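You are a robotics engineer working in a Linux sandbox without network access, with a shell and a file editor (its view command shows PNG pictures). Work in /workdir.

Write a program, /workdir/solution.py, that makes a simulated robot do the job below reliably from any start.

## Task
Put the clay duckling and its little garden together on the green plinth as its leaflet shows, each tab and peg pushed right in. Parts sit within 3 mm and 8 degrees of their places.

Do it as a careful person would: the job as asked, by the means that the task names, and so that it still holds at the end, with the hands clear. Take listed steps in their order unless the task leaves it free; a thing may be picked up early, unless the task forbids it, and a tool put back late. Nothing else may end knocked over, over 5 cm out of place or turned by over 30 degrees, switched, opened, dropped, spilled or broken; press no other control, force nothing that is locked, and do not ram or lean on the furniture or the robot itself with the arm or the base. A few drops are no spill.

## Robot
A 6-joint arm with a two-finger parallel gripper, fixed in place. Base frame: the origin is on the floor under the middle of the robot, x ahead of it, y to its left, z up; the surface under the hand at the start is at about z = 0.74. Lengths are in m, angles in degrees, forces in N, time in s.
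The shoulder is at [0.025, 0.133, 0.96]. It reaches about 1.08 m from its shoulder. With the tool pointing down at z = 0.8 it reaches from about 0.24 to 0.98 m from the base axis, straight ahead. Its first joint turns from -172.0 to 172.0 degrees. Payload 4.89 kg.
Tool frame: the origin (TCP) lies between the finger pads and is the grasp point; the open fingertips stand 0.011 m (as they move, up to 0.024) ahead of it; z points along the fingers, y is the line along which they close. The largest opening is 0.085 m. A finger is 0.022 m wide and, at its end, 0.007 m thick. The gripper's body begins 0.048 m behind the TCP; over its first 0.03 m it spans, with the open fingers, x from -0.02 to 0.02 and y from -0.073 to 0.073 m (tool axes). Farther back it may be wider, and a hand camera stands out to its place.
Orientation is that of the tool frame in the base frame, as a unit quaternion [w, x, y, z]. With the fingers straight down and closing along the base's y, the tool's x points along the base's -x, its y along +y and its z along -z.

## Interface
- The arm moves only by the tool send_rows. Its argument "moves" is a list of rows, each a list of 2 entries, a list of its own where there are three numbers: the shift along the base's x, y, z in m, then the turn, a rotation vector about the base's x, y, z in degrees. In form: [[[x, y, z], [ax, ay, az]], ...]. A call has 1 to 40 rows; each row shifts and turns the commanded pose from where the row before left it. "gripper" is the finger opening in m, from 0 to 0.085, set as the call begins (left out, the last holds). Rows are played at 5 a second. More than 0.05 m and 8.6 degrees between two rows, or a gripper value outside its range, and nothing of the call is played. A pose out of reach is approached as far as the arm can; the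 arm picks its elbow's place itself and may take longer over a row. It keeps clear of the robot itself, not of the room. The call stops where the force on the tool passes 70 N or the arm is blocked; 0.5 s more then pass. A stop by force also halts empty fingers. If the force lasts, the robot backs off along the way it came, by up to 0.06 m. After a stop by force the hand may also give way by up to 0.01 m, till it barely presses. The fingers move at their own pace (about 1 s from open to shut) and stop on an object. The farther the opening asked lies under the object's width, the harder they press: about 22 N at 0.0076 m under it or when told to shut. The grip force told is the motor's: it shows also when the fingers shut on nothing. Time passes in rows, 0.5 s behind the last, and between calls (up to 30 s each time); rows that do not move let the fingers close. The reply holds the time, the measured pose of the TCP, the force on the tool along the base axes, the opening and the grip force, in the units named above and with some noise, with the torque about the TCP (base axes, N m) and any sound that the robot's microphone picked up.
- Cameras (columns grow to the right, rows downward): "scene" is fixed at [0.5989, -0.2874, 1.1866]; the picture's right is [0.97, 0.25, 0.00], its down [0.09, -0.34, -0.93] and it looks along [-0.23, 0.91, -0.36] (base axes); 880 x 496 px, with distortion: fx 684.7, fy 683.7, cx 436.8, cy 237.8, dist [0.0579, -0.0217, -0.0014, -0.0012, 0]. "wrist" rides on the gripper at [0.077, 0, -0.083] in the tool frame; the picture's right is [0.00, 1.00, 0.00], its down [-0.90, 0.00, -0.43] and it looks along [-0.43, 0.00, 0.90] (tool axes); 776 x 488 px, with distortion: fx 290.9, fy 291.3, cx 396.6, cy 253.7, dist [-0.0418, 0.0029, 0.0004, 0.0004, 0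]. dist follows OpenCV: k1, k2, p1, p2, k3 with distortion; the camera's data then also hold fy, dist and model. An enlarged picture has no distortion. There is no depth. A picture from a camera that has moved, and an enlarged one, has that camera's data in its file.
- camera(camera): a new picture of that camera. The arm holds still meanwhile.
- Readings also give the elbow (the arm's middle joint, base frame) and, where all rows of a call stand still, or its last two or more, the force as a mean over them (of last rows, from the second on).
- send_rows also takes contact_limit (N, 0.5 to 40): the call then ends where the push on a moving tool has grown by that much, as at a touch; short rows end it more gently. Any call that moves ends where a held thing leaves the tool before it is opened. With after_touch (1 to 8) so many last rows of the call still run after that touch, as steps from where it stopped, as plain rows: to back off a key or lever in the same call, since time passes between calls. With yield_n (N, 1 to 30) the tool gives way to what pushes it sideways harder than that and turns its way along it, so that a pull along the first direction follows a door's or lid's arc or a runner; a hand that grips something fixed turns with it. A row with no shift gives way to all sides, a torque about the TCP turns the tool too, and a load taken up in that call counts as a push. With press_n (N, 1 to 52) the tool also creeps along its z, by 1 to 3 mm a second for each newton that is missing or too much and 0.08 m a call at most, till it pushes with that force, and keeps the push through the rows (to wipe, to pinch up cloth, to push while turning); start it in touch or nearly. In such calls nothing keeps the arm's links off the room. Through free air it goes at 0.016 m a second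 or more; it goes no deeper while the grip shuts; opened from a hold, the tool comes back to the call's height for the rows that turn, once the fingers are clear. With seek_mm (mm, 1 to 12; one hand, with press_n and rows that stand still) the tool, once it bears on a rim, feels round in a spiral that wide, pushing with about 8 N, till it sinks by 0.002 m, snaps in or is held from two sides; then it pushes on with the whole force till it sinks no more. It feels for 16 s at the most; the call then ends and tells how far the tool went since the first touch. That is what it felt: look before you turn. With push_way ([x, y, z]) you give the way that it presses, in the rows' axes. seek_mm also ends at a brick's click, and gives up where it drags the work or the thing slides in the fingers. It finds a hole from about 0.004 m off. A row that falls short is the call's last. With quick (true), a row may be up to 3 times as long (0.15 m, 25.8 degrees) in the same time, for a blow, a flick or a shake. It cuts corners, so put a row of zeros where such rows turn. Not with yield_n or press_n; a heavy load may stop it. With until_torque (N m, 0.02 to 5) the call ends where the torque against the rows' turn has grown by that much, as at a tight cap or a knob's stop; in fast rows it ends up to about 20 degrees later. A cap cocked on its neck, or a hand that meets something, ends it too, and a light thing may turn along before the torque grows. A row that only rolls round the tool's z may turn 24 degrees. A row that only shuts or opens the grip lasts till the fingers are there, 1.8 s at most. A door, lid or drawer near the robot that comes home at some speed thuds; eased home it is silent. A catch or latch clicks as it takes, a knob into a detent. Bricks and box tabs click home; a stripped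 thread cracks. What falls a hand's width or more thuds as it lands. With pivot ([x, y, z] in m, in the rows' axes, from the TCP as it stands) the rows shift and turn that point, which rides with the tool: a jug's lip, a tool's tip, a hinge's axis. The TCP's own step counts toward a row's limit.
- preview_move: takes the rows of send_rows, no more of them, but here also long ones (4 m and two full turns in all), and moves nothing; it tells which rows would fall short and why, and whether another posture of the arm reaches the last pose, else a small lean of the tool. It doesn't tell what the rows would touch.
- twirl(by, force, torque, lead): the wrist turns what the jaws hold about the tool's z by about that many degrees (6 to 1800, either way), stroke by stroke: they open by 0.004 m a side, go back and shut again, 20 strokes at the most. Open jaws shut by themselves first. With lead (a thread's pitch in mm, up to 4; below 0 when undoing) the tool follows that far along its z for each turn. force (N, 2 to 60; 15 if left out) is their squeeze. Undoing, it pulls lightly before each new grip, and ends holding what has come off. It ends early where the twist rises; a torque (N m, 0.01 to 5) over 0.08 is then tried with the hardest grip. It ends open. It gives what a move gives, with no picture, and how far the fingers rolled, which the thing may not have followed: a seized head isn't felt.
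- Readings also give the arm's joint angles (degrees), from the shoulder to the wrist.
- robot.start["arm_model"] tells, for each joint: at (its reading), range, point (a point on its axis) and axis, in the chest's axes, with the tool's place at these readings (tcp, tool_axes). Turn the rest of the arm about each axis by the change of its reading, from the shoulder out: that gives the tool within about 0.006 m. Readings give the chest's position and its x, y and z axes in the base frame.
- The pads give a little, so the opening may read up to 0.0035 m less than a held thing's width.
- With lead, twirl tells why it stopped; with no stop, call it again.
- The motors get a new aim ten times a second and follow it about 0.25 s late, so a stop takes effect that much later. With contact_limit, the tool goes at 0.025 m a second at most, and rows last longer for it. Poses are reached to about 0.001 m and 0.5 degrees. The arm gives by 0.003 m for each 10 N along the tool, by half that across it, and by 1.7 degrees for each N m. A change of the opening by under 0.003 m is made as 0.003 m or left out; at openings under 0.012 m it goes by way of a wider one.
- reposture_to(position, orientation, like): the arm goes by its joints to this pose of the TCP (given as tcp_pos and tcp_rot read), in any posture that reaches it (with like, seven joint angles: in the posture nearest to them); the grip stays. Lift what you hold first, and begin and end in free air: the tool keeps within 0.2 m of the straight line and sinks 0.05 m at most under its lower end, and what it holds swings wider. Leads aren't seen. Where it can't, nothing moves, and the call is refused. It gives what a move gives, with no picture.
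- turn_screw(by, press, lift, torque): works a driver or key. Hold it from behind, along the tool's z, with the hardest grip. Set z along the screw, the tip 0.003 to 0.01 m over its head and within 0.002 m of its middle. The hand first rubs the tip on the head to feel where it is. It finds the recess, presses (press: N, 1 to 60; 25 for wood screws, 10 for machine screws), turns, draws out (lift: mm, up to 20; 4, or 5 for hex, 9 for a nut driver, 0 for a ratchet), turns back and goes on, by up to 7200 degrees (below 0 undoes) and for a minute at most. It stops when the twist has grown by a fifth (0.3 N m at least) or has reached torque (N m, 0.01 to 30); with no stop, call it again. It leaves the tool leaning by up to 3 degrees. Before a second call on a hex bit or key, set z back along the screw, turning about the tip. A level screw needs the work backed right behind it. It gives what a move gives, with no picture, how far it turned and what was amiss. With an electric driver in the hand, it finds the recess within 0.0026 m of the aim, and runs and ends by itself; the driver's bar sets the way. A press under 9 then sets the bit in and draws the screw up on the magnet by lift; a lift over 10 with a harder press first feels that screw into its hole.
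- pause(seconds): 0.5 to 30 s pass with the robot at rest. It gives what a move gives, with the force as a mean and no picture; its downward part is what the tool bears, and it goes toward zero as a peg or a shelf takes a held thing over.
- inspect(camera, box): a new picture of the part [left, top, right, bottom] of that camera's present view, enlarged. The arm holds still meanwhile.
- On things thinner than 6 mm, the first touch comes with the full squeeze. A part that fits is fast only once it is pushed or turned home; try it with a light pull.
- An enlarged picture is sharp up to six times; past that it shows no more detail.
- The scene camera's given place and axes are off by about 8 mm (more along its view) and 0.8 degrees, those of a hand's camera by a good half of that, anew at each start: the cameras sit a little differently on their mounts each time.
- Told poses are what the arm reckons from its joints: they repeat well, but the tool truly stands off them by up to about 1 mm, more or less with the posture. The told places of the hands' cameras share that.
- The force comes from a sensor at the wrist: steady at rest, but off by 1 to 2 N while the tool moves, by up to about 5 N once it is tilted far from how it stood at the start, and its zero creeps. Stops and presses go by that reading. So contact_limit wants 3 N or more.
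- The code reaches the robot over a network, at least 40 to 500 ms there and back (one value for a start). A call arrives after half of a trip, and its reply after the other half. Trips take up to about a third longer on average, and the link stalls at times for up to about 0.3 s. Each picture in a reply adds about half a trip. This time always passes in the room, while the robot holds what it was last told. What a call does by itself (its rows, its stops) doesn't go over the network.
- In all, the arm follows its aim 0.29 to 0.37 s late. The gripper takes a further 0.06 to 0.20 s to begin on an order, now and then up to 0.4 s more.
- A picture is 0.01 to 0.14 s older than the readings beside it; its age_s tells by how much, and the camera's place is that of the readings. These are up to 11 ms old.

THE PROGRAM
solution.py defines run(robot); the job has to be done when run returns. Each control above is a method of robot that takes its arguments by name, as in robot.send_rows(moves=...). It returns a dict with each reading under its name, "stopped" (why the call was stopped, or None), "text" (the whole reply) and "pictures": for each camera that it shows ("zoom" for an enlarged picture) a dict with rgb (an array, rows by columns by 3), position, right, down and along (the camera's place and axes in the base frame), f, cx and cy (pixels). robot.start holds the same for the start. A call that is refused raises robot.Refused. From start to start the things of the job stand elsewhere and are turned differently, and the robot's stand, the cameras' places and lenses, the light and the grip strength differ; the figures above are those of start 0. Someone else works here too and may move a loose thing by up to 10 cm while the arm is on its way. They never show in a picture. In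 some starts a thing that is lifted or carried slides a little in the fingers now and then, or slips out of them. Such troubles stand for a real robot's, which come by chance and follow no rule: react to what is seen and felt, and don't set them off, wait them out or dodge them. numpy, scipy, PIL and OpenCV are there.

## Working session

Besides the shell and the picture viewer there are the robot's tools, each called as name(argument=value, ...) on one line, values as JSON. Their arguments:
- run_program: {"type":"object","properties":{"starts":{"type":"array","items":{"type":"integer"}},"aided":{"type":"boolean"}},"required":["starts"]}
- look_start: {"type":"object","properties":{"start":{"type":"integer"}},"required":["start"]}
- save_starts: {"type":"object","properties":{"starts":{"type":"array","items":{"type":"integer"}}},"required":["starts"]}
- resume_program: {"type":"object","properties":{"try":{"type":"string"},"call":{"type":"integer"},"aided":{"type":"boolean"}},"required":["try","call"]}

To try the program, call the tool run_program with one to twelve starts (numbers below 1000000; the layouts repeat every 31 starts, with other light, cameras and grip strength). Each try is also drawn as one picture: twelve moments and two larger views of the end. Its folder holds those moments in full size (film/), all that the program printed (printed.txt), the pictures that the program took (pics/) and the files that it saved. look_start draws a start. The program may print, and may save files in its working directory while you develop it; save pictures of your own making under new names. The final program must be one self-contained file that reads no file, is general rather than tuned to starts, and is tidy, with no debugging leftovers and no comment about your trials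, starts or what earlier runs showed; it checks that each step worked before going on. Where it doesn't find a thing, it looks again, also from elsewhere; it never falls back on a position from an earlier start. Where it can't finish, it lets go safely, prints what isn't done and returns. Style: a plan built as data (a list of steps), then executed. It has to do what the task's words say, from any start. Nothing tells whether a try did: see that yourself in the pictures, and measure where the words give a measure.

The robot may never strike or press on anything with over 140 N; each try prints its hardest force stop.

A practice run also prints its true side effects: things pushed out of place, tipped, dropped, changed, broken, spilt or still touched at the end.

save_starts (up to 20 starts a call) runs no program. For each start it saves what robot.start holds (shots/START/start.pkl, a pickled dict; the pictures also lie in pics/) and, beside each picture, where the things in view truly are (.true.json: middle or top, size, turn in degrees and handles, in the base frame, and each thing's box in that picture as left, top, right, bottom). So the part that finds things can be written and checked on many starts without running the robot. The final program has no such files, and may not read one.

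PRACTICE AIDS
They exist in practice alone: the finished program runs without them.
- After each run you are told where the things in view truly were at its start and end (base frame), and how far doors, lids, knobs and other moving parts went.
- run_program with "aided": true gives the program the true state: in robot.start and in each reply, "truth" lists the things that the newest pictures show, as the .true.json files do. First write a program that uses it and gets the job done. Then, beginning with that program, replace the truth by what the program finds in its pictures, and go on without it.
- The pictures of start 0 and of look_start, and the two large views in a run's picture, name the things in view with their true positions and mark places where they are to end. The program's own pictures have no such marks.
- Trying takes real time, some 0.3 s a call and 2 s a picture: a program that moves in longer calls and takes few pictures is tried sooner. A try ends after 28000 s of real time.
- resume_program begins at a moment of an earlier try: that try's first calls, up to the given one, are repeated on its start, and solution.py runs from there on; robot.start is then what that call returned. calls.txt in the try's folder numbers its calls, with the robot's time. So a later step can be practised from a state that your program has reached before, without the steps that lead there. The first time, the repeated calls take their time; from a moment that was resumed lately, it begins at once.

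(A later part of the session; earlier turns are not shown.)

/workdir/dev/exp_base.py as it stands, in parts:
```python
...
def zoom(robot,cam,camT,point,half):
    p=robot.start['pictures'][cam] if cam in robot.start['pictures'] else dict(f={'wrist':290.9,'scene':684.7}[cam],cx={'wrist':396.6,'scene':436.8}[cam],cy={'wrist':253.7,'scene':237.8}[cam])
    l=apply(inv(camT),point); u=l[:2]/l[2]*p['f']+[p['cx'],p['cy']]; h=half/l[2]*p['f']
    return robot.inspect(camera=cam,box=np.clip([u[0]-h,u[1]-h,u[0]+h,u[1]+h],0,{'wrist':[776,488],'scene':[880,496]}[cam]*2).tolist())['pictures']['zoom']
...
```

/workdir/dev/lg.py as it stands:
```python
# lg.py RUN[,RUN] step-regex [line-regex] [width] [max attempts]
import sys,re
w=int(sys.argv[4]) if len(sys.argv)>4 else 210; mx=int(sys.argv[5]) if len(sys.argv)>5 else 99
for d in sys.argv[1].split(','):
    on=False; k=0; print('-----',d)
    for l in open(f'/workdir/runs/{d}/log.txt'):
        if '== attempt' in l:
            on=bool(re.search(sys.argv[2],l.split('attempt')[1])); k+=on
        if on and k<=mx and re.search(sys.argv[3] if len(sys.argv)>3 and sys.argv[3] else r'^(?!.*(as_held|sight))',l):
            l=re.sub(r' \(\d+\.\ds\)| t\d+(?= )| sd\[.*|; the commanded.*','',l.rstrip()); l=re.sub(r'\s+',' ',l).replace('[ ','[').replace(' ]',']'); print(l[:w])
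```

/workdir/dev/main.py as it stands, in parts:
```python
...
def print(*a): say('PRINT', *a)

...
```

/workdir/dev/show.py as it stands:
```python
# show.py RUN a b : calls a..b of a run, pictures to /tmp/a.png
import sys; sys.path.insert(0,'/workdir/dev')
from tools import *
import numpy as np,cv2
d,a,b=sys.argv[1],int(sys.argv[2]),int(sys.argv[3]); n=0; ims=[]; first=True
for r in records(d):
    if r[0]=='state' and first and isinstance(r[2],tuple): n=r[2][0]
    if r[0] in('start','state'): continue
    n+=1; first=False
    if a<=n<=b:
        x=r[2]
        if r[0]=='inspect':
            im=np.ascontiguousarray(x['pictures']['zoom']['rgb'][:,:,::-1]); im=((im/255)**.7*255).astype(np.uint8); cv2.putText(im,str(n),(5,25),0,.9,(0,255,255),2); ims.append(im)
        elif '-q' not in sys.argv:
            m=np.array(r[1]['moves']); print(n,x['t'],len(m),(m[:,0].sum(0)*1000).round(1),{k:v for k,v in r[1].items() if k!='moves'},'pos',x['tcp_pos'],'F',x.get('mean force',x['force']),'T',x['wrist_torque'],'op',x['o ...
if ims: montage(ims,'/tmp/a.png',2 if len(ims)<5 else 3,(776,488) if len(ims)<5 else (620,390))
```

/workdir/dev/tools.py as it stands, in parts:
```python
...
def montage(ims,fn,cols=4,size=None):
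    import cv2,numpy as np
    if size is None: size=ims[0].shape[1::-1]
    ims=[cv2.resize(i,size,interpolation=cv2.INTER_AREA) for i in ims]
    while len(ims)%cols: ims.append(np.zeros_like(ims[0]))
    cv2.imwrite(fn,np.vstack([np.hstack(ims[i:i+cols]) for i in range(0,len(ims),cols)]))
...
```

```bash
cd /workdir && python3 dev/lg.py 013_start9,013_start0,013_start12 beak 'attempt|compare|feel|PRINT|look|choose' 260 3
```

```text
----- 013_start9
#743 == attempt beak
#747 look_closely beak s0.79 t78.0 y-146.4 [e[-1.5 -1.4 1.3] y-146.0]
#747 choose cost 6.2 w19.1 lean 0>0 goal z0.742 t78
#758 feel gone 3.2/4.1: 1.1:0.4/0.8 1.1:0.6/0.8 2.1:0.2/1.0 2.1:0.1/1.1 3.2:0.4/0.5 3.2:0.3/0.5 3.2:2.8/0.2
#770 feel gone 2.9/2.9: 0.0:0.7/0.4 1.2:1.6/0.6 1.2:1.6/0.7 2.0:1.1/0.8 2.0:1.1/0.8 2.9:1.1/0.9
#772 == attempt beak
#776 look_closely beak s0.65 t80.5 y-152.4 [e[-1.9 -0.8 0.2] y-152.0]
#776 choose cost 2.8 w18.6 lean 0>15 goal z0.836 t90
#785 feel gone 2.1/2.4: 1.1:0.0/1.2 2.1:0.5/0.8 2.1:0.7/0.9 2.1:0.7/0.8 2.1:2.9/0.8
#792 compare beak s0.64 t92.2 y-29.6 [e[-1.3 -0.1 -0.] y-30.0] | head s0.72 t0.3 y-44.2 [e[-1.2 -0.5 -0.3] y-44.0] err 35.6 6.7 15.2
#795 compare beak s0.59 t91.0 y-43.7 [e[-1.6 -0.2 0.3] y-44.0] | head s0.70 t0.3 y-44.3 [e[-1.1 -0.9 0.] y-44.0] err 17.5 1.2 1.2
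#804 feel gone 9.6/12.0: 1.4:0.4/0.4 3.0:0.6/0.6 4.4:0.5/0.7 5.2:0.4/0.5 7.3:0.5/0.1 8.7:1.1/0.3 9.1:5.0/0.6 9.6:8.1/1.2
PRINT beak: the beak does not go in
#806 == attempt beak
#809 compare beak s0.64 t88.0 y-43.5 [e[-1.4 -0.6 0.4] y-44.0] | head s0.72 t0.3 y-44.4 [e[-1.2 -0.5 -0.1] y-44.0] err 34.1 0.7 2.4
#812 compare beak s0.58 t91.3 y-44.3 [e[-1.2 -0.9 0.8] y-45.0] | head s0.72 t0.3 y-44.3 [e[-1.3 -0.6 -0.] y-44.0] err 17.1 0.8 1.4
#821 feel gone 10.3/12.0: 1.3:0.2/0.8 3.5:-0.4/0.6 5.0:0.1/0.6 6.4:0.3/0.5 7.6:0.2/0.5 9.1:0.2/0.6 9.3:4.5/0.9 10.3:7.6/2.0
#829 feel gone 8.8/6.7: 0.8:6.9/2.2 1.4:6.9/2.3 3.6:5.9/1.4 3.8:7.0/1.5 4.4:7.5/1.4 5.2:7.0/1.1 5.7:7.1/1.1 8.8:1.8/1.1
#833 compare beak s0.60 t83.9 y-44.6 [e[-1.8 -0.6 0.9] y-43.0] | head s0.12 t0.3 y-43.0 [e[-4. -4.9 0.] y-43.0] err -3.8 1.1 7.2
PRINT beak: the beak does not sit right
----- 013_start0
#684 == attempt beak
#688 look_closely beak s0.83 t77.3 y45.4 [e[1.2 -0.4 0.3] y45.0]
#688 choose cost 1.9 w19.0 lean 0>13 goal z0.836 t90
#698 feel gone 1.4/2.7: 1.0:0.6/0.9 1.0:0.6/0.9 1.4:2.2/1.1 1.4:2.4/1.0 1.4:3.0/1.2 1.4:3.2/0.8
#705 compare beak s0.64 t89.5 y-44.3 [e[1. -0.6 -0.] y-45.0] | head s0.70 t0.2 y-44.4 [e[0.7 -0. 0.5] y-44.0] err 34.1 1.4 0.9
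#708 compare beak s0.59 t91.1 y-44.5 [e[1.5 -0.6 0.3] y-45.0] | head s0.69 t0.3 y-44.5 [e[1. -0.1 0.7] y-44.0] err 17.0 0.7 1.5
#719 feel gone 10.5/12.0: 1.7:0.0/0.3 2.9:0.1/0.4 4.8:-0.2/0.5 6.4:0.6/0.2 7.8:0.2/0.3 9.0:3.0/0.2 9.3:6.9/1.2 9.3:7.0/1.1 9.7:7.0/1.2 10.5:7.6/1.1
#726 feel gone 6.4/6.5: 0.5:7.8/1.7 2.1:5.9/0.7 2.2:6.2/0.7 4.0:5.9/0.3 4.6:7.3/1.2 5.6:7.7/1.9 6.4:8.0/2.7
#730 compare beak s0.63 t87.5 y-46.0 [e[1.7 0.8 0.] y-45.0] | head s0.09 t0.3 y-45.0 [e[-2.7 -3.7 0.6] y-45.0] err -2.0 0.6 3.2
----- 013_start12
#719 == attempt beak
#723 look_closely beak s0.74 t78.0 y-84.3 [e[1.4 -0.4 0.7] y-84.0]
#723 choose cost 1.6 w19.0 lean 0>12 goal z0.836 t90
#731 feel gone 0.9/3.1: 0.0:0.1/0.4 0.9:0.2/0.3 0.9:2.0/0.5
#738 compare beak s0.60 t87.6 y110.5 [e[1. -0.9 0.4] y111.0] | head s0.69 t0.4 y110.9 [e[1.2 -0.1 0.8] y111.0] err 34.4 0.7 2.7
#741 compare beak s0.67 t90.2 y111.7 [e[0.9 -0.6 1.2] y112.0] | head s0.76 t0.4 y111.1 [e[1.2 -0.2 1.2] y111.0] err 17.3 0.8 0.8
#753 feel gone 12.0/12.0: 2.1:-0.2/0.0 3.3:-0.2/0.1 5.3:-0.1/0.5 6.2:0.0/0.3 8.2:0.4/0.1 9.2:0.5/0.2 9.7:3.2/0.6 10.4:6.0/0.5 10.9:6.2/0.5 11.3:6.9/1.4 12.0:7.0/1.4
#757 feel gone 5.9/5.0: 2.3:4.8/0.4 3.1:6.1/1.6 3.8:5.8/0.3 5.9:4.8/0.5
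#761 compare beak s0.70 t90.0 y111.2 [e[1.3 -0.7 1.4] y111.0] | head s0.04 t0.4 y111.1 [e[8.1 2.4 1.3] y111.0] err -2.4 0.3 2.3
```

```bash
cd /workdir && ls pics start0/pics runs/003_start0 runs/004_start0/pics runs/005_start0/pics | head -60; cat start0/pics/000_scene.true.json 2>/dev/null | head -c 600; ls shots/0/pics
```

```text
pics:

runs/003_start0:
calls.txt
film
film.png
pics
printed.txt
solution.py

runs/004_start0/pics:
000_scene.json
000_scene.png
000_wrist.json
000_wrist.png
002_wrist.json
002_wrist.png
003_zoom.json
003_zoom.png
004_zoom.json
004_zoom.png
005_zoom.json
005_zoom.png
006_zoom.json
006_zoom.png
007_zoom.json
007_zoom.png
009_zoom.json
009_zoom.png

runs/005_start0/pics:
000_scene.json
000_scene.png
000_wrist.json
000_wrist.png
002_zoom.json
002_zoom.png
003_zoom.json
003_zoom.png
004_zoom.json
004_zoom.png
005_zoom.json
005_zoom.png
006_zoom.json
006_zoom.png
007_zoom.json
007_zoom.png
010_wrist.json
010_wrist.png
011_zoom.json
011_zoom.png
012_zoom.json
012_zoom.png

start0/pics:
000_scene.json
000_scene.png
000_wrist.json
000_wrist.png
000_scene.json
000_scene.png
000_scene.true.json
000_wrist.json
000_wrist.png
000_wrist.true.json
```

```bash
cd /workdir && python3 dev/show.py 013_start9 831 832 -q; cp /tmp/a.png /tmp/b.png; python3 - <<'E'
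import sys; sys.path.insert(0,'/workdir/dev')
from tools import *
import cv2,glob
fs=sorted(glob.glob('runs/004_start0/pics/*zoom.png'))[:9]
ims=[cv2.imread(f) for f in fs]
montage(ims,'/tmp/a.png',3,(620,390))
E
```

```text
(no output)
```

View /tmp/a.png

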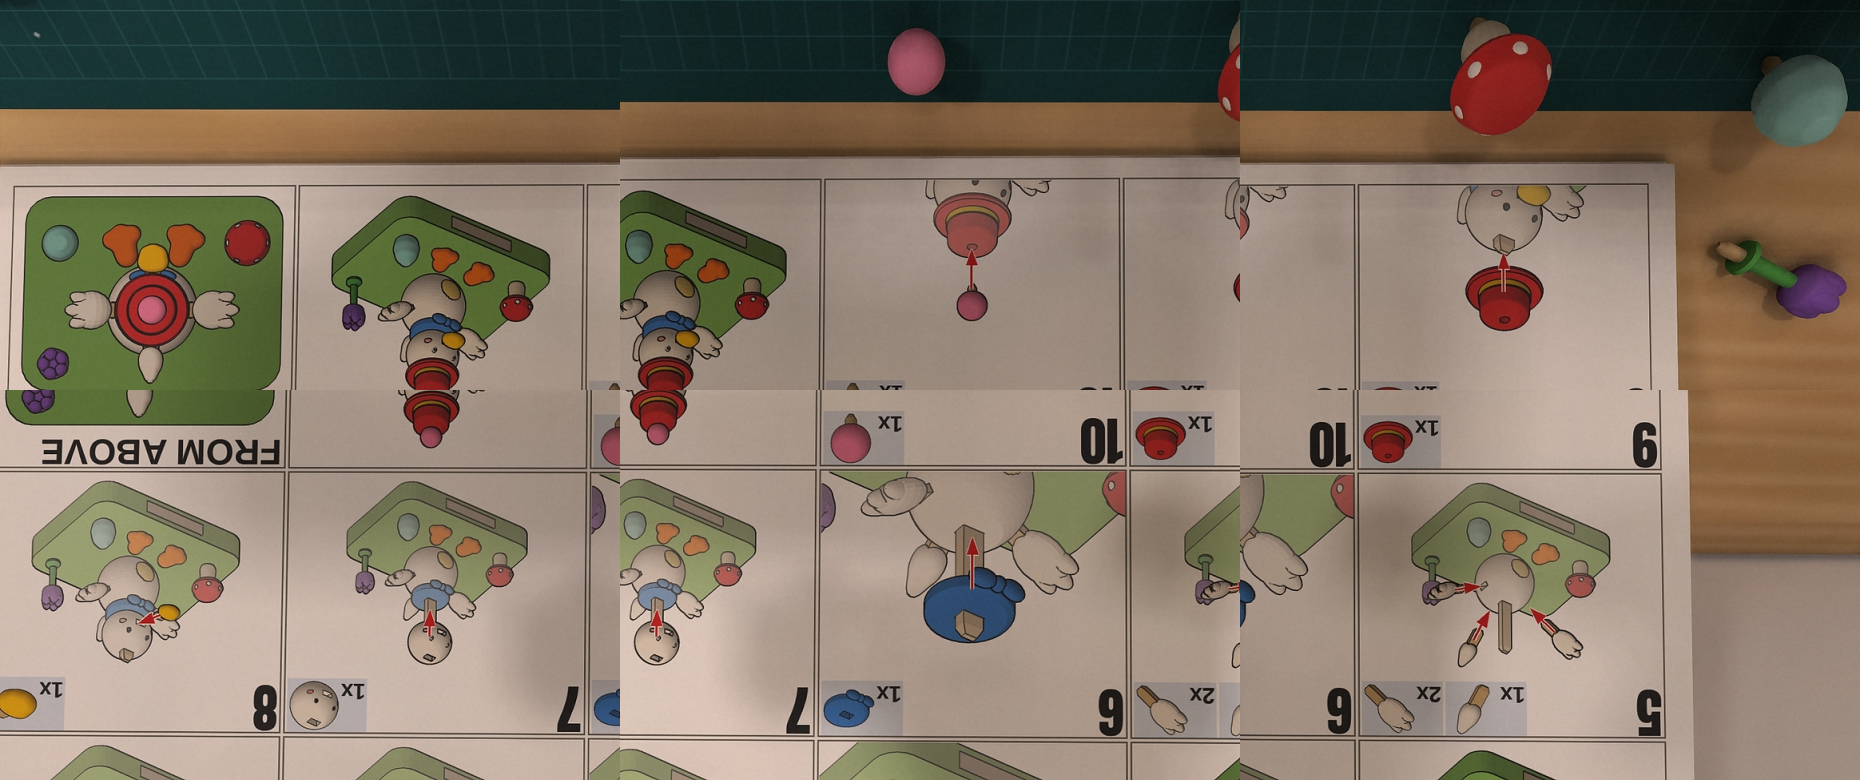

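View /tmp/b.png

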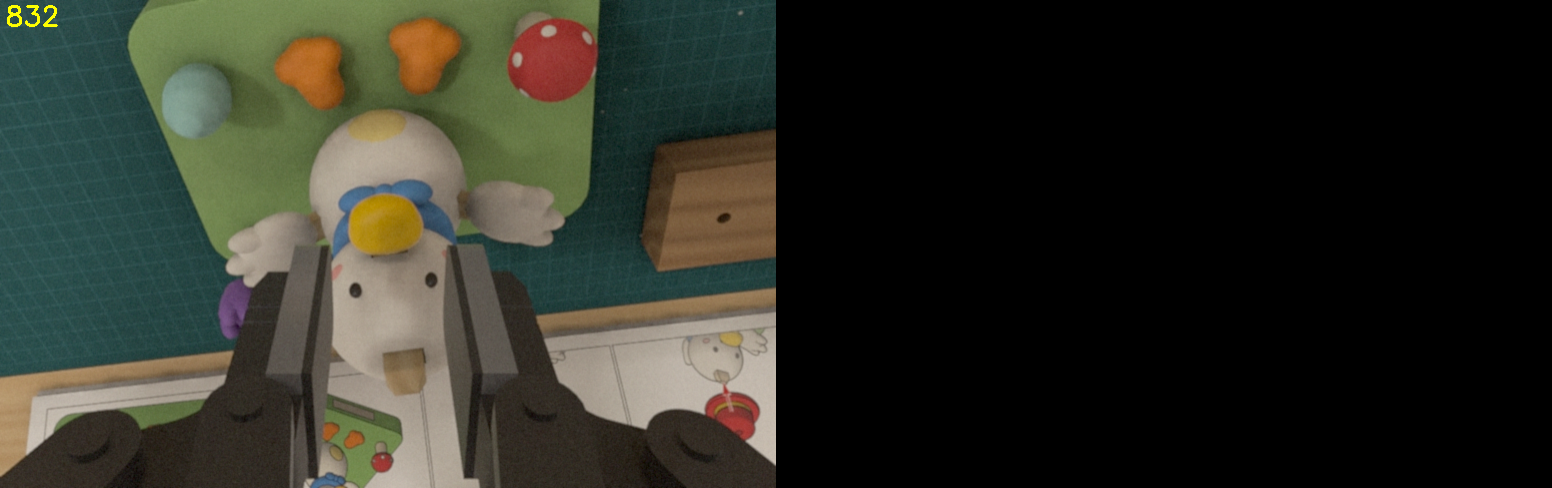

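```bash
cd /workdir && cat dev/tools.py | head -50; python3 - <<'E'
import cv2,glob,numpy as np
fs=sorted(glob.glob('runs/004_start0/pics/*zoom.png')); print(fs)
a=cv2.imread(fs[0]); print(a.shape)
b=cv2.imread(fs[3])
o=np.hstack([cv2.resize(a[::-1,::-1][:270],None,fx=2.4,fy=2.4,interpolation=cv2.INTER_CUBIC)])
o2=cv2.resize(b[::-1,::-1][120:390],None,fx=2.4,fy=2.4,interpolation=cv2.INTER_CUBIC)
cv2.imwrite('/tmp/a.png',((np.vstack([o,o2])/255)**.7*255).astype(np.uint8))
E
```

```text
import sys,os,pickle,glob
def load(*names):
    g={}
    for n in names: exec(compile(open('/workdir/src/'+n+'.py').read(),n,'exec'),g)
    return g
def draw(g,view,items,crop=None,scale=1,raw=False):
    import cv2,numpy as np
    im=np.clip(view.rgb[:,:,::-1],0,255).astype(np.uint8).copy()
    if scale!=1: im=cv2.resize(im,None,fx=scale,fy=scale,interpolation=cv2.INTER_LINEAR)
    for th in items:
        l=g['contour'](th,view,int(60+3000*th.part.shape.radius))
        off,sure,_=g['seek_edges'](view,l,3)
        for p,s in zip(l.pixels,sure):
            cv2.circle(im,tuple(np.round(((p+.5)*scale-.5)*16).astype(int).tolist()),16,(0,255,0) if s>0.2 else (255,0,255),-1,cv2.LINE_AA,4)
    return im
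def montage(ims,fn,cols=4,size=None):
    import cv2,numpy as np
    if size is None: size=ims[0].shape[1::-1]
    ims=[cv2.resize(i,size,interpolation=cv2.INTER_AREA) for i in ims]
    while len(ims)%cols: ims.append(np.zeros_like(ims[0]))
    cv2.imwrite(fn,np.vstack([np.hstack(ims[i:i+cols]) for i in range(0,len(ims),cols)]))
def undist(p):
    import cv2,numpy as np
    if 'dist' not in p: return p
    K=np.array([[p['f'],0,p['cx']],[0,p['fy'],p['cy']],[0,0,1.]]); K2=K.copy(); K2[1,1]=p['f']
    q={k:v for k,v in p.items() if k!='dist'}; q['rgb']=cv2.undistort(p['rgb'],K,np.array(p['dist']),None,K2); return q

def loadall(upto='~'):
    return load(*[os.path.basename(f)[:-3] for f in sorted(glob.glob('/workdir/src/*.py')) if os.path.basename(f)<upto+'~'])
def truth(s):
    import json
    th={}
    for cam in('scene','wrist'):
        for t in json.load(open(f'/workdir/shots/{s}/pics/000_{cam}.true.json'))['things']: th[t['name'],tuple(t['centre'])]=t
    return list(th.values())
def records(d):
    with open(d if d.endswith('pkl') else f'/workdir/runs/{d}/rec.pkl','rb') as f:
        while True:
            try: yield pickle.load(f)
            except EOFError: return
def restore(g,w,st):
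    P={p.name:p for p in g['LOOSE_PARTS']+g['BLOCKS']+[g['PLINTH'],g['MAT'],g['LEAFLET']]}
    def mk(d):
        if d is None: return None
        t=g['Thing'](P[d[0]],d[1]); t.score=d[2]; return t
    for k in('mat','leaflet','plinth','held'): setattr(w,k,mk(st[k]))
    for k in('blocks','built','loose'): setattr(w,k,[mk(d) for d in st[k]])
    w.mounts,w.gains,w.arm.pose,w.arm.opening=st['mounts'],st['gains'],st['tool'],st['opening']; w.arm.aim=w.arm.pose
['runs/004_start0/pics/003_zoom.png', 'runs/004_start0/pics/004_zoom.png', 'runs/004_start0/pics/005_zoom.png', 'runs/004_start0/pics/006_zoom.png', 'runs/004_start0/pics/007_zoom.png', 'runs/004_start0/pics/009_zoom.png']
(487, 776, 3)
```

View /tmp/a.png

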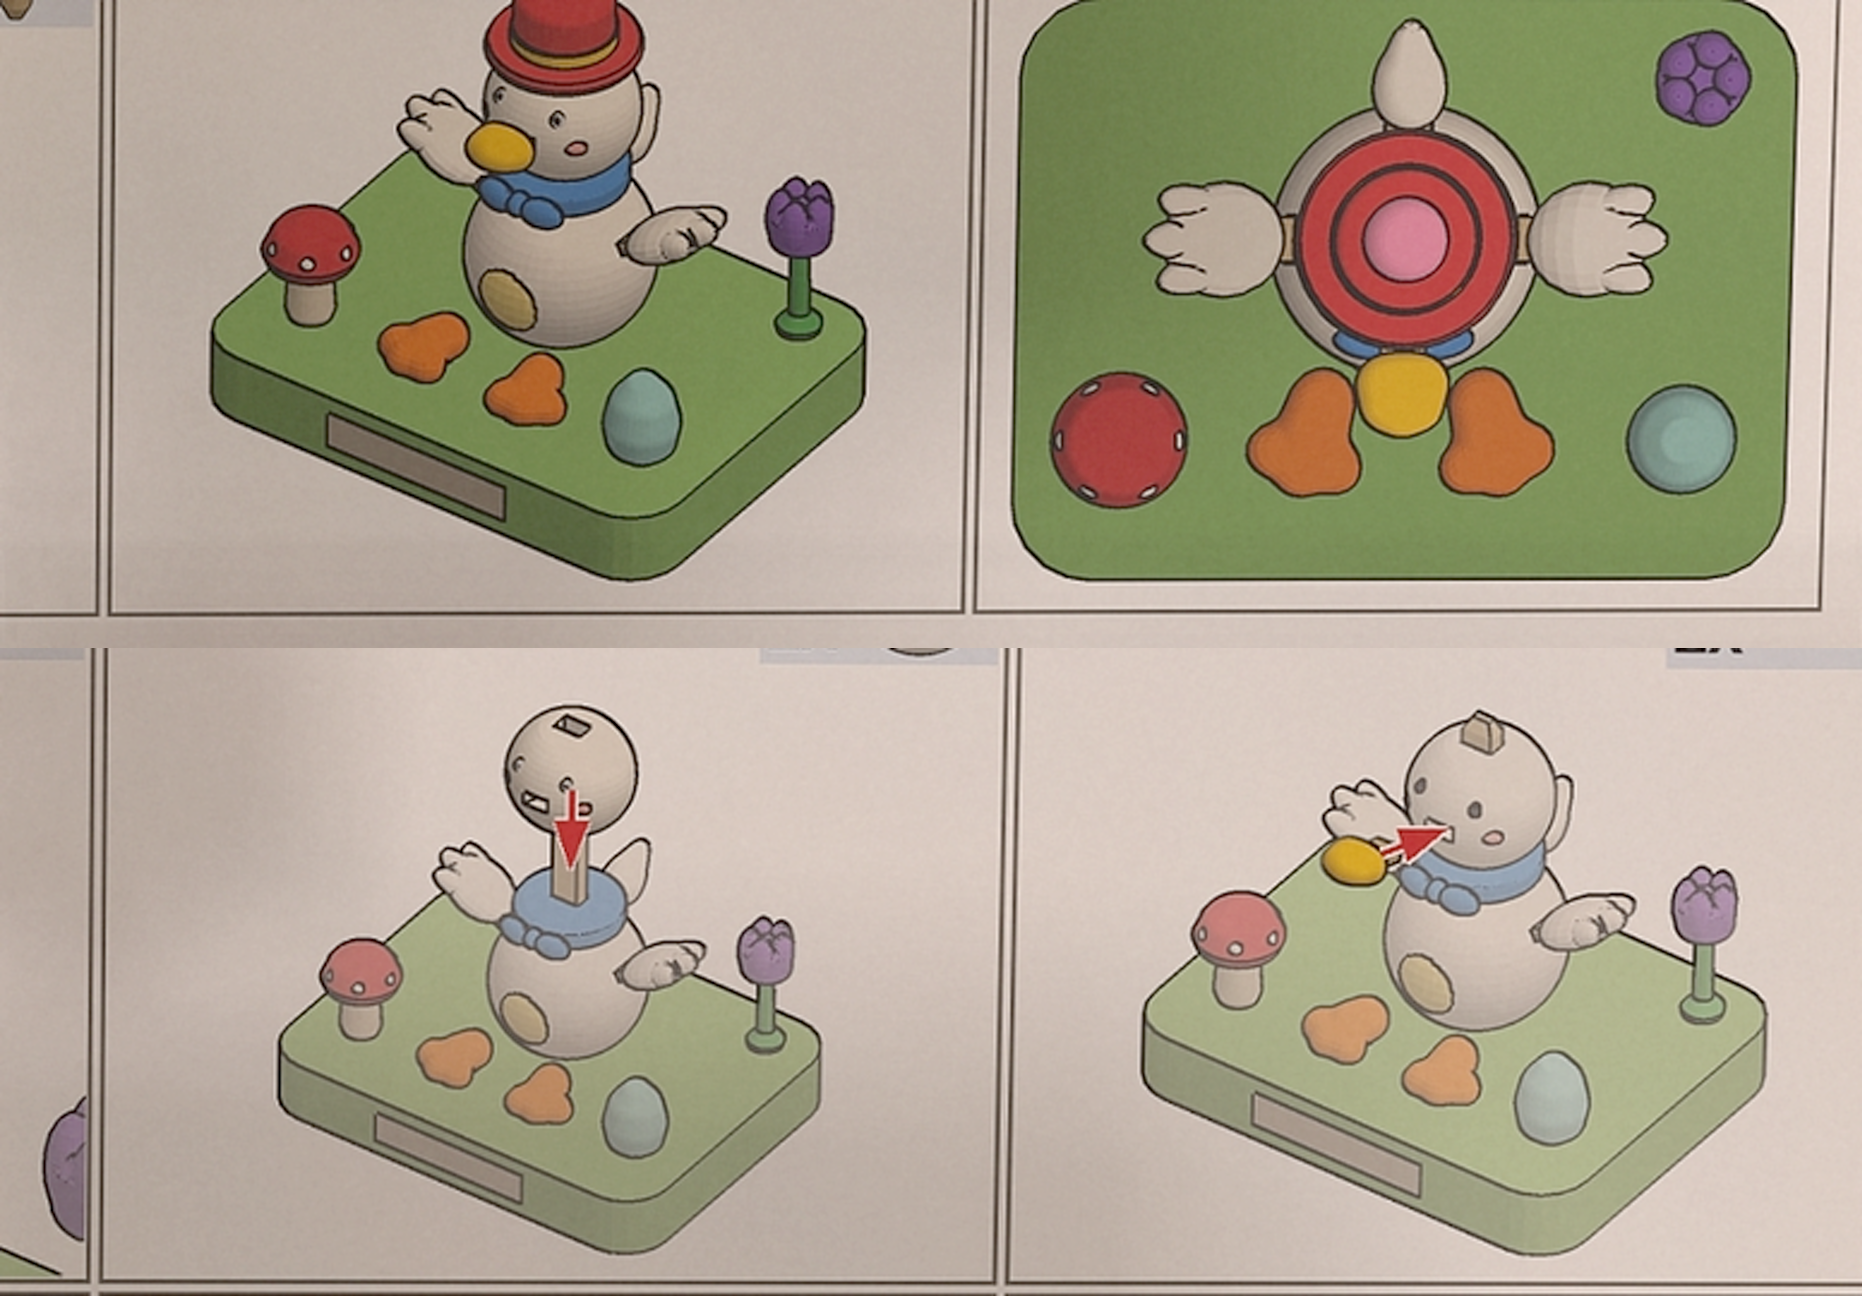

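```bash
cd /workdir && python3 dev/lg.py 013_start0,013_start1,013_start9,013_start12 'wing' 'attempt|feel|PRINT|look|choose|take|compare|lay_down' 150 12 | grep -v "cannot be" | awk '!/== attempt/ || !seen[$4 $5 $3]++' | cut -c1-170 | grep -v "gone 1[12]\.[0-9]/12" | head -150
```

```text
----- 013_start0
#379 == attempt right wing
#383 look_closely wing s0.77 t83.4 y-28.2 [e[0.6 -0.9 -0.2] y-28.0]
#383 choose cost 6.8 w22.2 lean 30>14 goal z0.791 t56
#390 feel gone 0.0/1.8: 0.0:2.0/1.1 0.0:2.1/1.0 0.0:3.2/0.6
#394 take opening 12.8
#397 compare wing s0.28 t68.2 y62.4 [e[3.4 0.7 -4.3] y85.0] | body s0.61 t0.4 y-44.5 [e[0.9 0.2 -0.] y-44.0] err 35.7 8.4 20.8
PRINT right wing: the wing has turned in the fingers
#406 feel gone 4.2/3.2: 1.0:0.3/0.2 2.1:0.3/0.2 2.8:0.4/0.2 2.8:0.3/0.2 2.8:0.3/0.2 4.2:0.4/0.1
#408 lay_down wing s0.28 t83.3 y-90.5 [e[-0.4 6.8 7.2] y-94.0]
#412 look_closely wing s0.86 t83.2 y129.3 [e[1.2 -0.9 -0.7] y129.0]
#412 choose cost 8.8 w28.0 lean 0>0 goal z0.744 t83
#422 feel gone 2.3/4.1: 0.0:0.4/0.4 1.1:0.5/0.3 1.8:0.5/0.3 1.7:0.5/0.4 2.3:1.4/0.5 2.3:1.8/0.3
PRINT right wing: the fingers missed the wing
#431 look_closely wing s0.78 t83.4 y170.5 [e[1.1 -0.2 0.4] y171.0]
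#431 choose cost 9.3 w29.3 lean 0>0 goal z0.744 t83
PRINT right wing: the fingers missed the wing
#443 look_closely wing s0.81 t83.1 y-136.4 [e[1.5 -0.1 0.4] y-136.0]
#443 choose cost 8.3 w28.4 lean 0>0 goal z0.744 t83
#452 feel gone 2.4/3.5: 1.0:0.7/0.5 1.0:0.7/0.5 2.0:0.6/0.4 2.0:0.6/0.4 2.4:1.4/0.2
PRINT right wing: the fingers missed the wing
#461 look_closely wing s0.79 t83.1 y-94.7 [e[1.1 -0.1 -0.1] y-95.0]
#461 choose cost 7.8 w29.5 lean 0>0 goal z0.744 t83
#474 feel gone 3.3/4.4: -0.1:0.5/0.6 1.0:0.9/0.7 0.9:0.9/0.7 2.0:0.5/0.6 1.9:0.5/0.6 3.2:0.3/0.7 3.1:0.4/0.7 3.3:2.1/0.7 3.3:2.6/0.6
#478 take opening 28.4
#484 feel gone 2.4/3.4: 0.9:0.2/0.6 1.9:0.3/0.4 1.9:0.3/0.4 2.4:3.2/0.9
#486 lay_down wing s0.67 t82.8 y29.8 [e[1.5 0.3 1.1] y30.0]
#486 == attempt left wing
#490 look_closely wing s0.71 t82.6 y30.6 [e[0.9 -0.4 -0.4] y30.0]
#490 choose cost 6.5 w22.1 lean 30>16 goal z0.791 t56
#495 feel gone 0.7/1.8: 0.7:1.5/0.3
#499 take opening 12.8
#502 compare wing s0.19 t57.2 y-129.4 [e[-0.5 5.4 0.8] y-84.0] | body s0.67 t0.4 y-44.3 [e[0.5 0. 0.1] y-44.0] err 35.7 10.8 16.8
#505 compare wing s0.19 t57.5 y-134.5 [e[0.7 5.8 -1.1] y-67.0] | body s0.69 t0.5 y-44.4 [e[0.8 0.2 0.1] y-44.0] err 17.5 0.8 1.8
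#509 feel gone 1.1/12.0: 0.9:2.8/0.7 1.1:6.7/0.9 1.1:7.9/0.3
PRINT left wing: the wing does not go in
#514 compare wing s0.23 t65.4 y-141.3 [e[4.3 2.3 0.5] y-66.0] | body s0.70 t0.5 y-44.5 [e[0.9 0.5 -0.2] y-44.0] err 31.6 8.5 12.6
#517 compare wing s0.36 t53.2 y-134.2 [e[3.8 2.1 0.6] y-62.0] | body s0.70 t0.5 y-44.8 [e[0.6 0. -0.1] y-44.0] err 16.4 1.8 2.7
#524 feel gone 4.7/12.0: 1.6:0.3/0.0 3.3:0.0/0.1 3.9:-0.0/0.2 4.4:3.1/0.8 4.6:6.5/0.6 4.7:8.2/1.0
PRINT left wing: the wing does not go in
#529 compare wing s0.19 t52.1 y-121.3 [e[1.8 3.7 0.3] y-63.0] | body s0.68 t0.6 y-44.6 [e[0.7 0.1 -0.1] y-44.0] err 36.0 4.7 13.9
#532 compare wing s0.22 t52.0 y-145.6 [e[3.8 2.1 0.] y-81.0] | body s0.67 t0.5 y-44.7 [e[0.9 -0. -0.1] y-44.0] err 17.1 3.6 11.5
#538 feel gone 3.9/12.0: 2.3:0.1/0.2 3.5:0.2/0.0 3.8:2.4/0.7 3.9:6.9/0.2 3.9:7.0/0.4
PRINT left wing: the wing does not go in
#543 compare wing s0.21 t58.7 y-119.8 [e[1.6 3.1 0.2] y-71.0] | body s0.69 t0.5 y-45.1 [e[0.7 0. -0.2] y-45.0] err 35.3 4.0 16.0
#546 compare wing s0.23 t59.9 y-131.8 [e[2.8 1.9 0.9] y-86.0] | body s0.68 t0.5 y-45.2 [e[0.8 -0. -0.1] y-45.0] err 16.7 2.6 5.4
#551 feel gone 3.2/12.0: 1.5:0.0/0.6 3.2:0.6/0.6 3.2:4.4/0.9 3.2:7.5/0.5
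PRINT left wing: the wing does not go in
#556 compare wing s0.25 t56.8 y-131.8 [e[1.9 1.3 0.3] y-86.0] | body s0.67 t0.4 y-44.7 [e[1. 0.3 -0.2] y-44.0] err 34.4 1.3 5.5
#559 compare wing s0.26 t52.9 y-134.5 [e[2.1 -0.1 0.5] y-84.0] | body s0.66 t0.4 y-44.6 [e[1.1 0.1 -0.2] y-44.0] err 16.4 0.4 3.2
#565 feel gone 4.3/12.0: 1.8:0.3/0.1 3.0:0.3/0.3 4.2:2.8/0.9 4.2:6.5/1.8 4.3:7.7/0.8
PRINT left wing: the wing does not go in
#570 compare wing s0.33 t59.8 y-131.5 [e[-0.5 -2.5 1.1] y-86.0] | body s0.65 t0.4 y-44.7 [e[1.2 0.2 -0.3] y-44.0] err 34.9 5.6 13.5
#573 compare wing s0.24 t53.5 y-137.2 [e[-0.9 -2.3 0.3] y-97.0] | body s0.68 t0.2 y-44.6 [e[0.9 -0.1 -0.1] y-44.0] err 16.8 2.0 4.4
#579 feel gone 3.0/12.0: 1.4:0.1/0.0 2.5:1.1/0.1 2.9:3.6/1.0 3.0:6.9/1.0 3.0:7.2/0.7
PRINT left wing: the wing does not go in
#586 feel gone 0.3/2.8: 0.3:2.7/0.9 0.3:2.9/0.9 0.3:2.9/0.8
#588 lay_down wing s0.24 t82.6 y29.4 [e[-10. -2.8 5.6] y25.0]
----- 013_start1
#536 look_closely wing s0.79 t83.2 y-143.9 [e[1.4 0.7 -0.3] y-144.0]
#536 choose cost 13.3 w28.6 lean 15>15 goal z0.747 t83
#543 feel gone 1.1/1.9: 1.0:0.4/0.5 1.0:0.5/0.5 1.1:2.9/0.1
PRINT right wing: the fingers missed the wing
#552 look_closely wing s0.73 t86.0 y160.4 [e[1.2 1. 0.7] y-20.0]
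#552 choose cost 13.0 w29.3 lean 23>23 goal z0.748 t86
#560 feel gone 0.8/2.5: 0.0:0.2/0.8 0.8:0.7/0.6 0.8:0.8/0.5 0.8:3.0/0.5
#564 take opening 28.3
#571 feel gone 4.0/3.5: 0.7:0.5/0.2 2.1:0.3/0.1 2.1:0.3/0.2 2.9:0.3/0.2 4.0:0.5/0.2
#573 lay_down wing s0.50 t86.0 y14.6 [e[1.1 1.5 1.7] y-169.0]
#577 look_closely wing s0.67 t102.3 y10.7 [e[1.2 0.4 -0.2] y-169.0]
#577 choose cost 9.3 w23.0 lean 0>0 goal z0.756 t102
#584 feel gone 1.7/3.2: 0.0:0.3/0.3 1.1:0.3/0.1 1.7:1.3/0.3
#588 take opening 22.4
#595 feel gone 3.9/3.2: 1.0:0.0/0.4 1.8:-0.1/0.4 2.7:0.0/0.3 2.7:0.1/0.3 3.9:0.1/0.3
#597 lay_down wing s0.54 t102.4 y-81.9 [e[-1.6 0.4 4.] y96.0]
#601 look_closely wing s0.73 t85.6 y-84.0 [e[2. 0.1 -0.1] y96.0]
#601 choose cost 7.7 w22.1 lean 30>15 goal z0.791 t56
#606 feel gone 0.1/1.6: 0.1:2.2/0.2
#610 take opening 21.7
#613 compare wing s0.63 t55.6 y-47.1 [e[1.4 -0. -0.2] y134.0] | body s0.64 t0.3 y-136.0 [e[1.4 0.1 0.] y-136.0] err 33.9 1.4 1.4
#616 compare wing s0.66 t56.0 y-46.2 [e[1.4 0.3 -0.5] y135.0] | body s0.57 t0.4 y-136.0 [e[1.2 -0. 0.] y-136.0] err 17.8 0.8 0.3
PRINT right wing: the arm was stopped: stopped in row 2: the held thing left the tool
#637 look_closely wing s0.64 t83.1 y-100.5 [e[0.9 0.4 -0.9] y-100.0]
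#637 choose cost 8.8 w29.4 lean 0>0 goal z0.744 t83
#646 feel gone 2.2/3.7: -0.1:0.0/0.7 0.8:0.1/0.5 0.7:0.1/0.5 1.8:0.0/0.4 2.2:1.7/0.5
#650 take opening 28.3
#657 feel gone 3.7/3.1: 0.9:-0.1/0.2 1.7:0.1/0.2 2.6:0.2/0.2 2.6:0.3/0.2 3.7:0.5/0.1
#659 lay_down wing s0.48 t83.1 y-15.3 [e[1.7 0.4 -0.4] y-11.0]
#663 look_closely wing s0.67 t83.5 y-11.0 [e[1.7 0.9 0.2] y-11.0]
#663 choose cost 7.2 w22.1 lean 38>16 goal z0.790 t56
#669 feel gone 0.3/1.9: -0.1:0.1/0.5 0.3:2.6/0.5
PRINT right wing: the arm was stopped: stopped in row 7: the held thing left the tool
#690 look_closely wing s0.78 t83.9 y-60.0 [e[2.1 0.9 -0.] y-60.0]
#690 choose None
#695 look_closely wing s0.80 t83.6 y-60.3 [e[2. 0.9 -0.3] y-60.0]
#695 choose None
#700 look_closely wing s0.79 t83.8 y-60.0 [e[2.2 0.9 -0.2] y-60.0]
#700 choose None
#705 look_closely wing s0.78 t83.9 y-60.0 [e[2. 0.7 -0.3] y-60.0]
#705 choose None
#710 look_closely wing s0.79 t83.6 y-60.4 [e[2.1 0.8 -0.] y-60.0]
#710 choose None
#715 look_closely wing s0.80 t83.7 y-60.2 [e[2. 0.9 -0.] y-60.0]
#715 choose None
----- 013_start9
#461 look_closely wing s0.71 t83.1 y-41.2 [e[-1.8 -0.6 -0.] y-41.0]
#461 choose cost 7.1 w22.2 lean 30>13 goal z0.791 t56
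#470 feel gone 0.5/1.8: 0.0:0.6/1.1 0.5:1.4/0.6 0.5:1.7/0.7 0.5:1.8/0.7 0.5:3.0/0.9
#474 take opening 22.1
#477 compare wing s0.65 t55.7 y45.7 [e[-1.6 0.3 0.4] y46.0] | body s0.66 t0.7 y-43.9 [e[-2. -0.6 0.3] y-44.0] err 33.2 0.9 0.4
#480 compare wing s0.61 t55.7 y46.3 [e[-2.3 -0.1 0.1] y46.0] | body s0.69 t0.7 y-44.1 [e[-1.9 -0.5 0.3] y-44.0] err 17.3 0.5 0.4
#498 feel gone 4.2/4.6: 0.5:0.2/0.3 2.4:0.5/0.5 3.8:1.2/0.9 3.8:1.4/0.9 3.9:5.0/2.0 3.9:5.0/1.8 4.1:7.6/1.1 4.1:7.6/1.1 4.2:8.9/1.1
#502 compare wing s0.11 t55.3 y45.7 [e[-3.1 1.3 2.3] y43.0] | body s0.63 t0.7 y-44.4 [e[-2.2 -0.2 0.3] y-44.0] err -2.1 0.2 1.3
PRINT right wing: the wing does not sit right
#507 look_closely wing s0.74 t101.9 y-174.4 [e[-2.1 -1.1 1.6] y-174.0]
#507 choose cost 11.4 w22.8 lean 0>0 goal z0.756 t102
#516 feel gone 2.1/3.6: 0.0:0.3/0.4 0.8:0.3/0.4 0.8:0.3/0.3 1.8:0.7/0.1 2.1:2.2/0.6
#520 take opening 22.3
#527 feel gone 4.2/3.8: 1.0:1.0/1.1 2.1:0.8/0.7 2.1:0.8/0.7 2.9:0.1/0.5 4.2:0.1/0.2
#529 lay_down wing s0.72 t102.1 y38.1 [e[-1.8 -0.4 3.3] y38.0]
#533 look_closely wing s0.74 t96.9 y38.0 [e[-1.6 -1.4 0.5] y38.0]
#533 choose cost 10.1 w22.5 lean 60>20 goal z0.791 t56
#541 feel gone 0.8/2.9: 0.0:0.4/0.4 0.8:0.8/0.8 0.8:0.9/0.9 0.8:3.9/1.1
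PRINT right wing: the fingers missed the wing
#550 look_closely wing s0.75 t80.7 y30.5 [e[-1.5 -1.5 0.1] y31.0]
#550 choose cost 8.3 w22.6 lean 15>14 goal z0.791 t56
#557 feel gone 0.9/1.8: 0.9:0.5/0.5 0.9:0.3/0.3 0.9:2.6/0.5
PRINT right wing: the fingers missed the wing
#566 look_closely wing s0.72 t82.4 y29.4 [e[-1.7 -0.7 0.4] y29.0]
#566 choose cost 11.4 w22.2 lean 53>30 goal z0.791 t56
#571 feel gone 0.2/1.8: 0.2:2.3/0.6
PRINT right wing: the fingers missed the wing
#580 look_closely wing s0.71 t82.7 y27.5 [e[-1.6 -1.5 -0.1] y27.0]
#580 choose cost 10.8 w22.1 lean 60>34 goal z0.791 t56
#586 feel gone 1.1/2.3: 1.0:-0.2/0.6 1.1:2.9/0.9
PRINT right wing: the fingers missed the wing
#595 look_closely wing s0.72 t84.2 y43.3 [e[-1.8 -2.1 0.7] y-136.0]
#595 choose cost 5.9 w22.2 lean 30>15 goal z0.791 t56
#606 feel gone 1.6/2.6: 1.2:0.1/1.3 1.2:0.1/1.3 1.5:1.9/0.9 1.5:2.1/1.0 1.6:3.7/1.1 1.6:3.8/1.2 1.6:3.6/0.9
PRINT left wing: the fingers missed the wing
#615 look_closely wing s0.70 t96.4 y54.1 [e[-2.5 -1.3 1.] y54.0]
#615 choose cost 5.0 w22.4 lean 60>22 goal z0.791 t56
#619 feel gone 0.0/2.7:
#623 take opening 22.3
#626 compare wing s0.68 t56.9 y-129.6 [e[-1.6 0.2 -0.3] y-130.0] | body s0.62 t0.6 y-44.2 [e[-2.3 0. 0.3] y-44.0] err 33.4 1.1 6.3
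#629 compare wing s0.65 t56.3 y-134.1 [e[-2.7 -0.2 0.2] y-135.0] | body s0.63 t0.6 y-44.2 [e[-2.5 -0. 0.4] y-44.0] err 17.2 0.6 0.4
#645 feel gone 4.4/5.0: 1.8:0.5/0.2 3.2:0.8/0.4 4.2:1.5/0.7 4.2:4.5/0.4 4.3:4.9/0.3 4.3:6.7/1.5 4.4:8.8/0.5
#649 compare wing s0.44 t58.2 y-134.0 [e[-1.8 0. 2.] y-133.0] | body s0.61 t0.5 y-44.8 [e[-1.7 -0.3 0.2] y-45.0] err -1.1 0.5 2.7
----- 013_start12
#536 look_closely wing s0.80 t83.4 y-60.8 [e[1.5 0.1 0.8] y-61.0]
```

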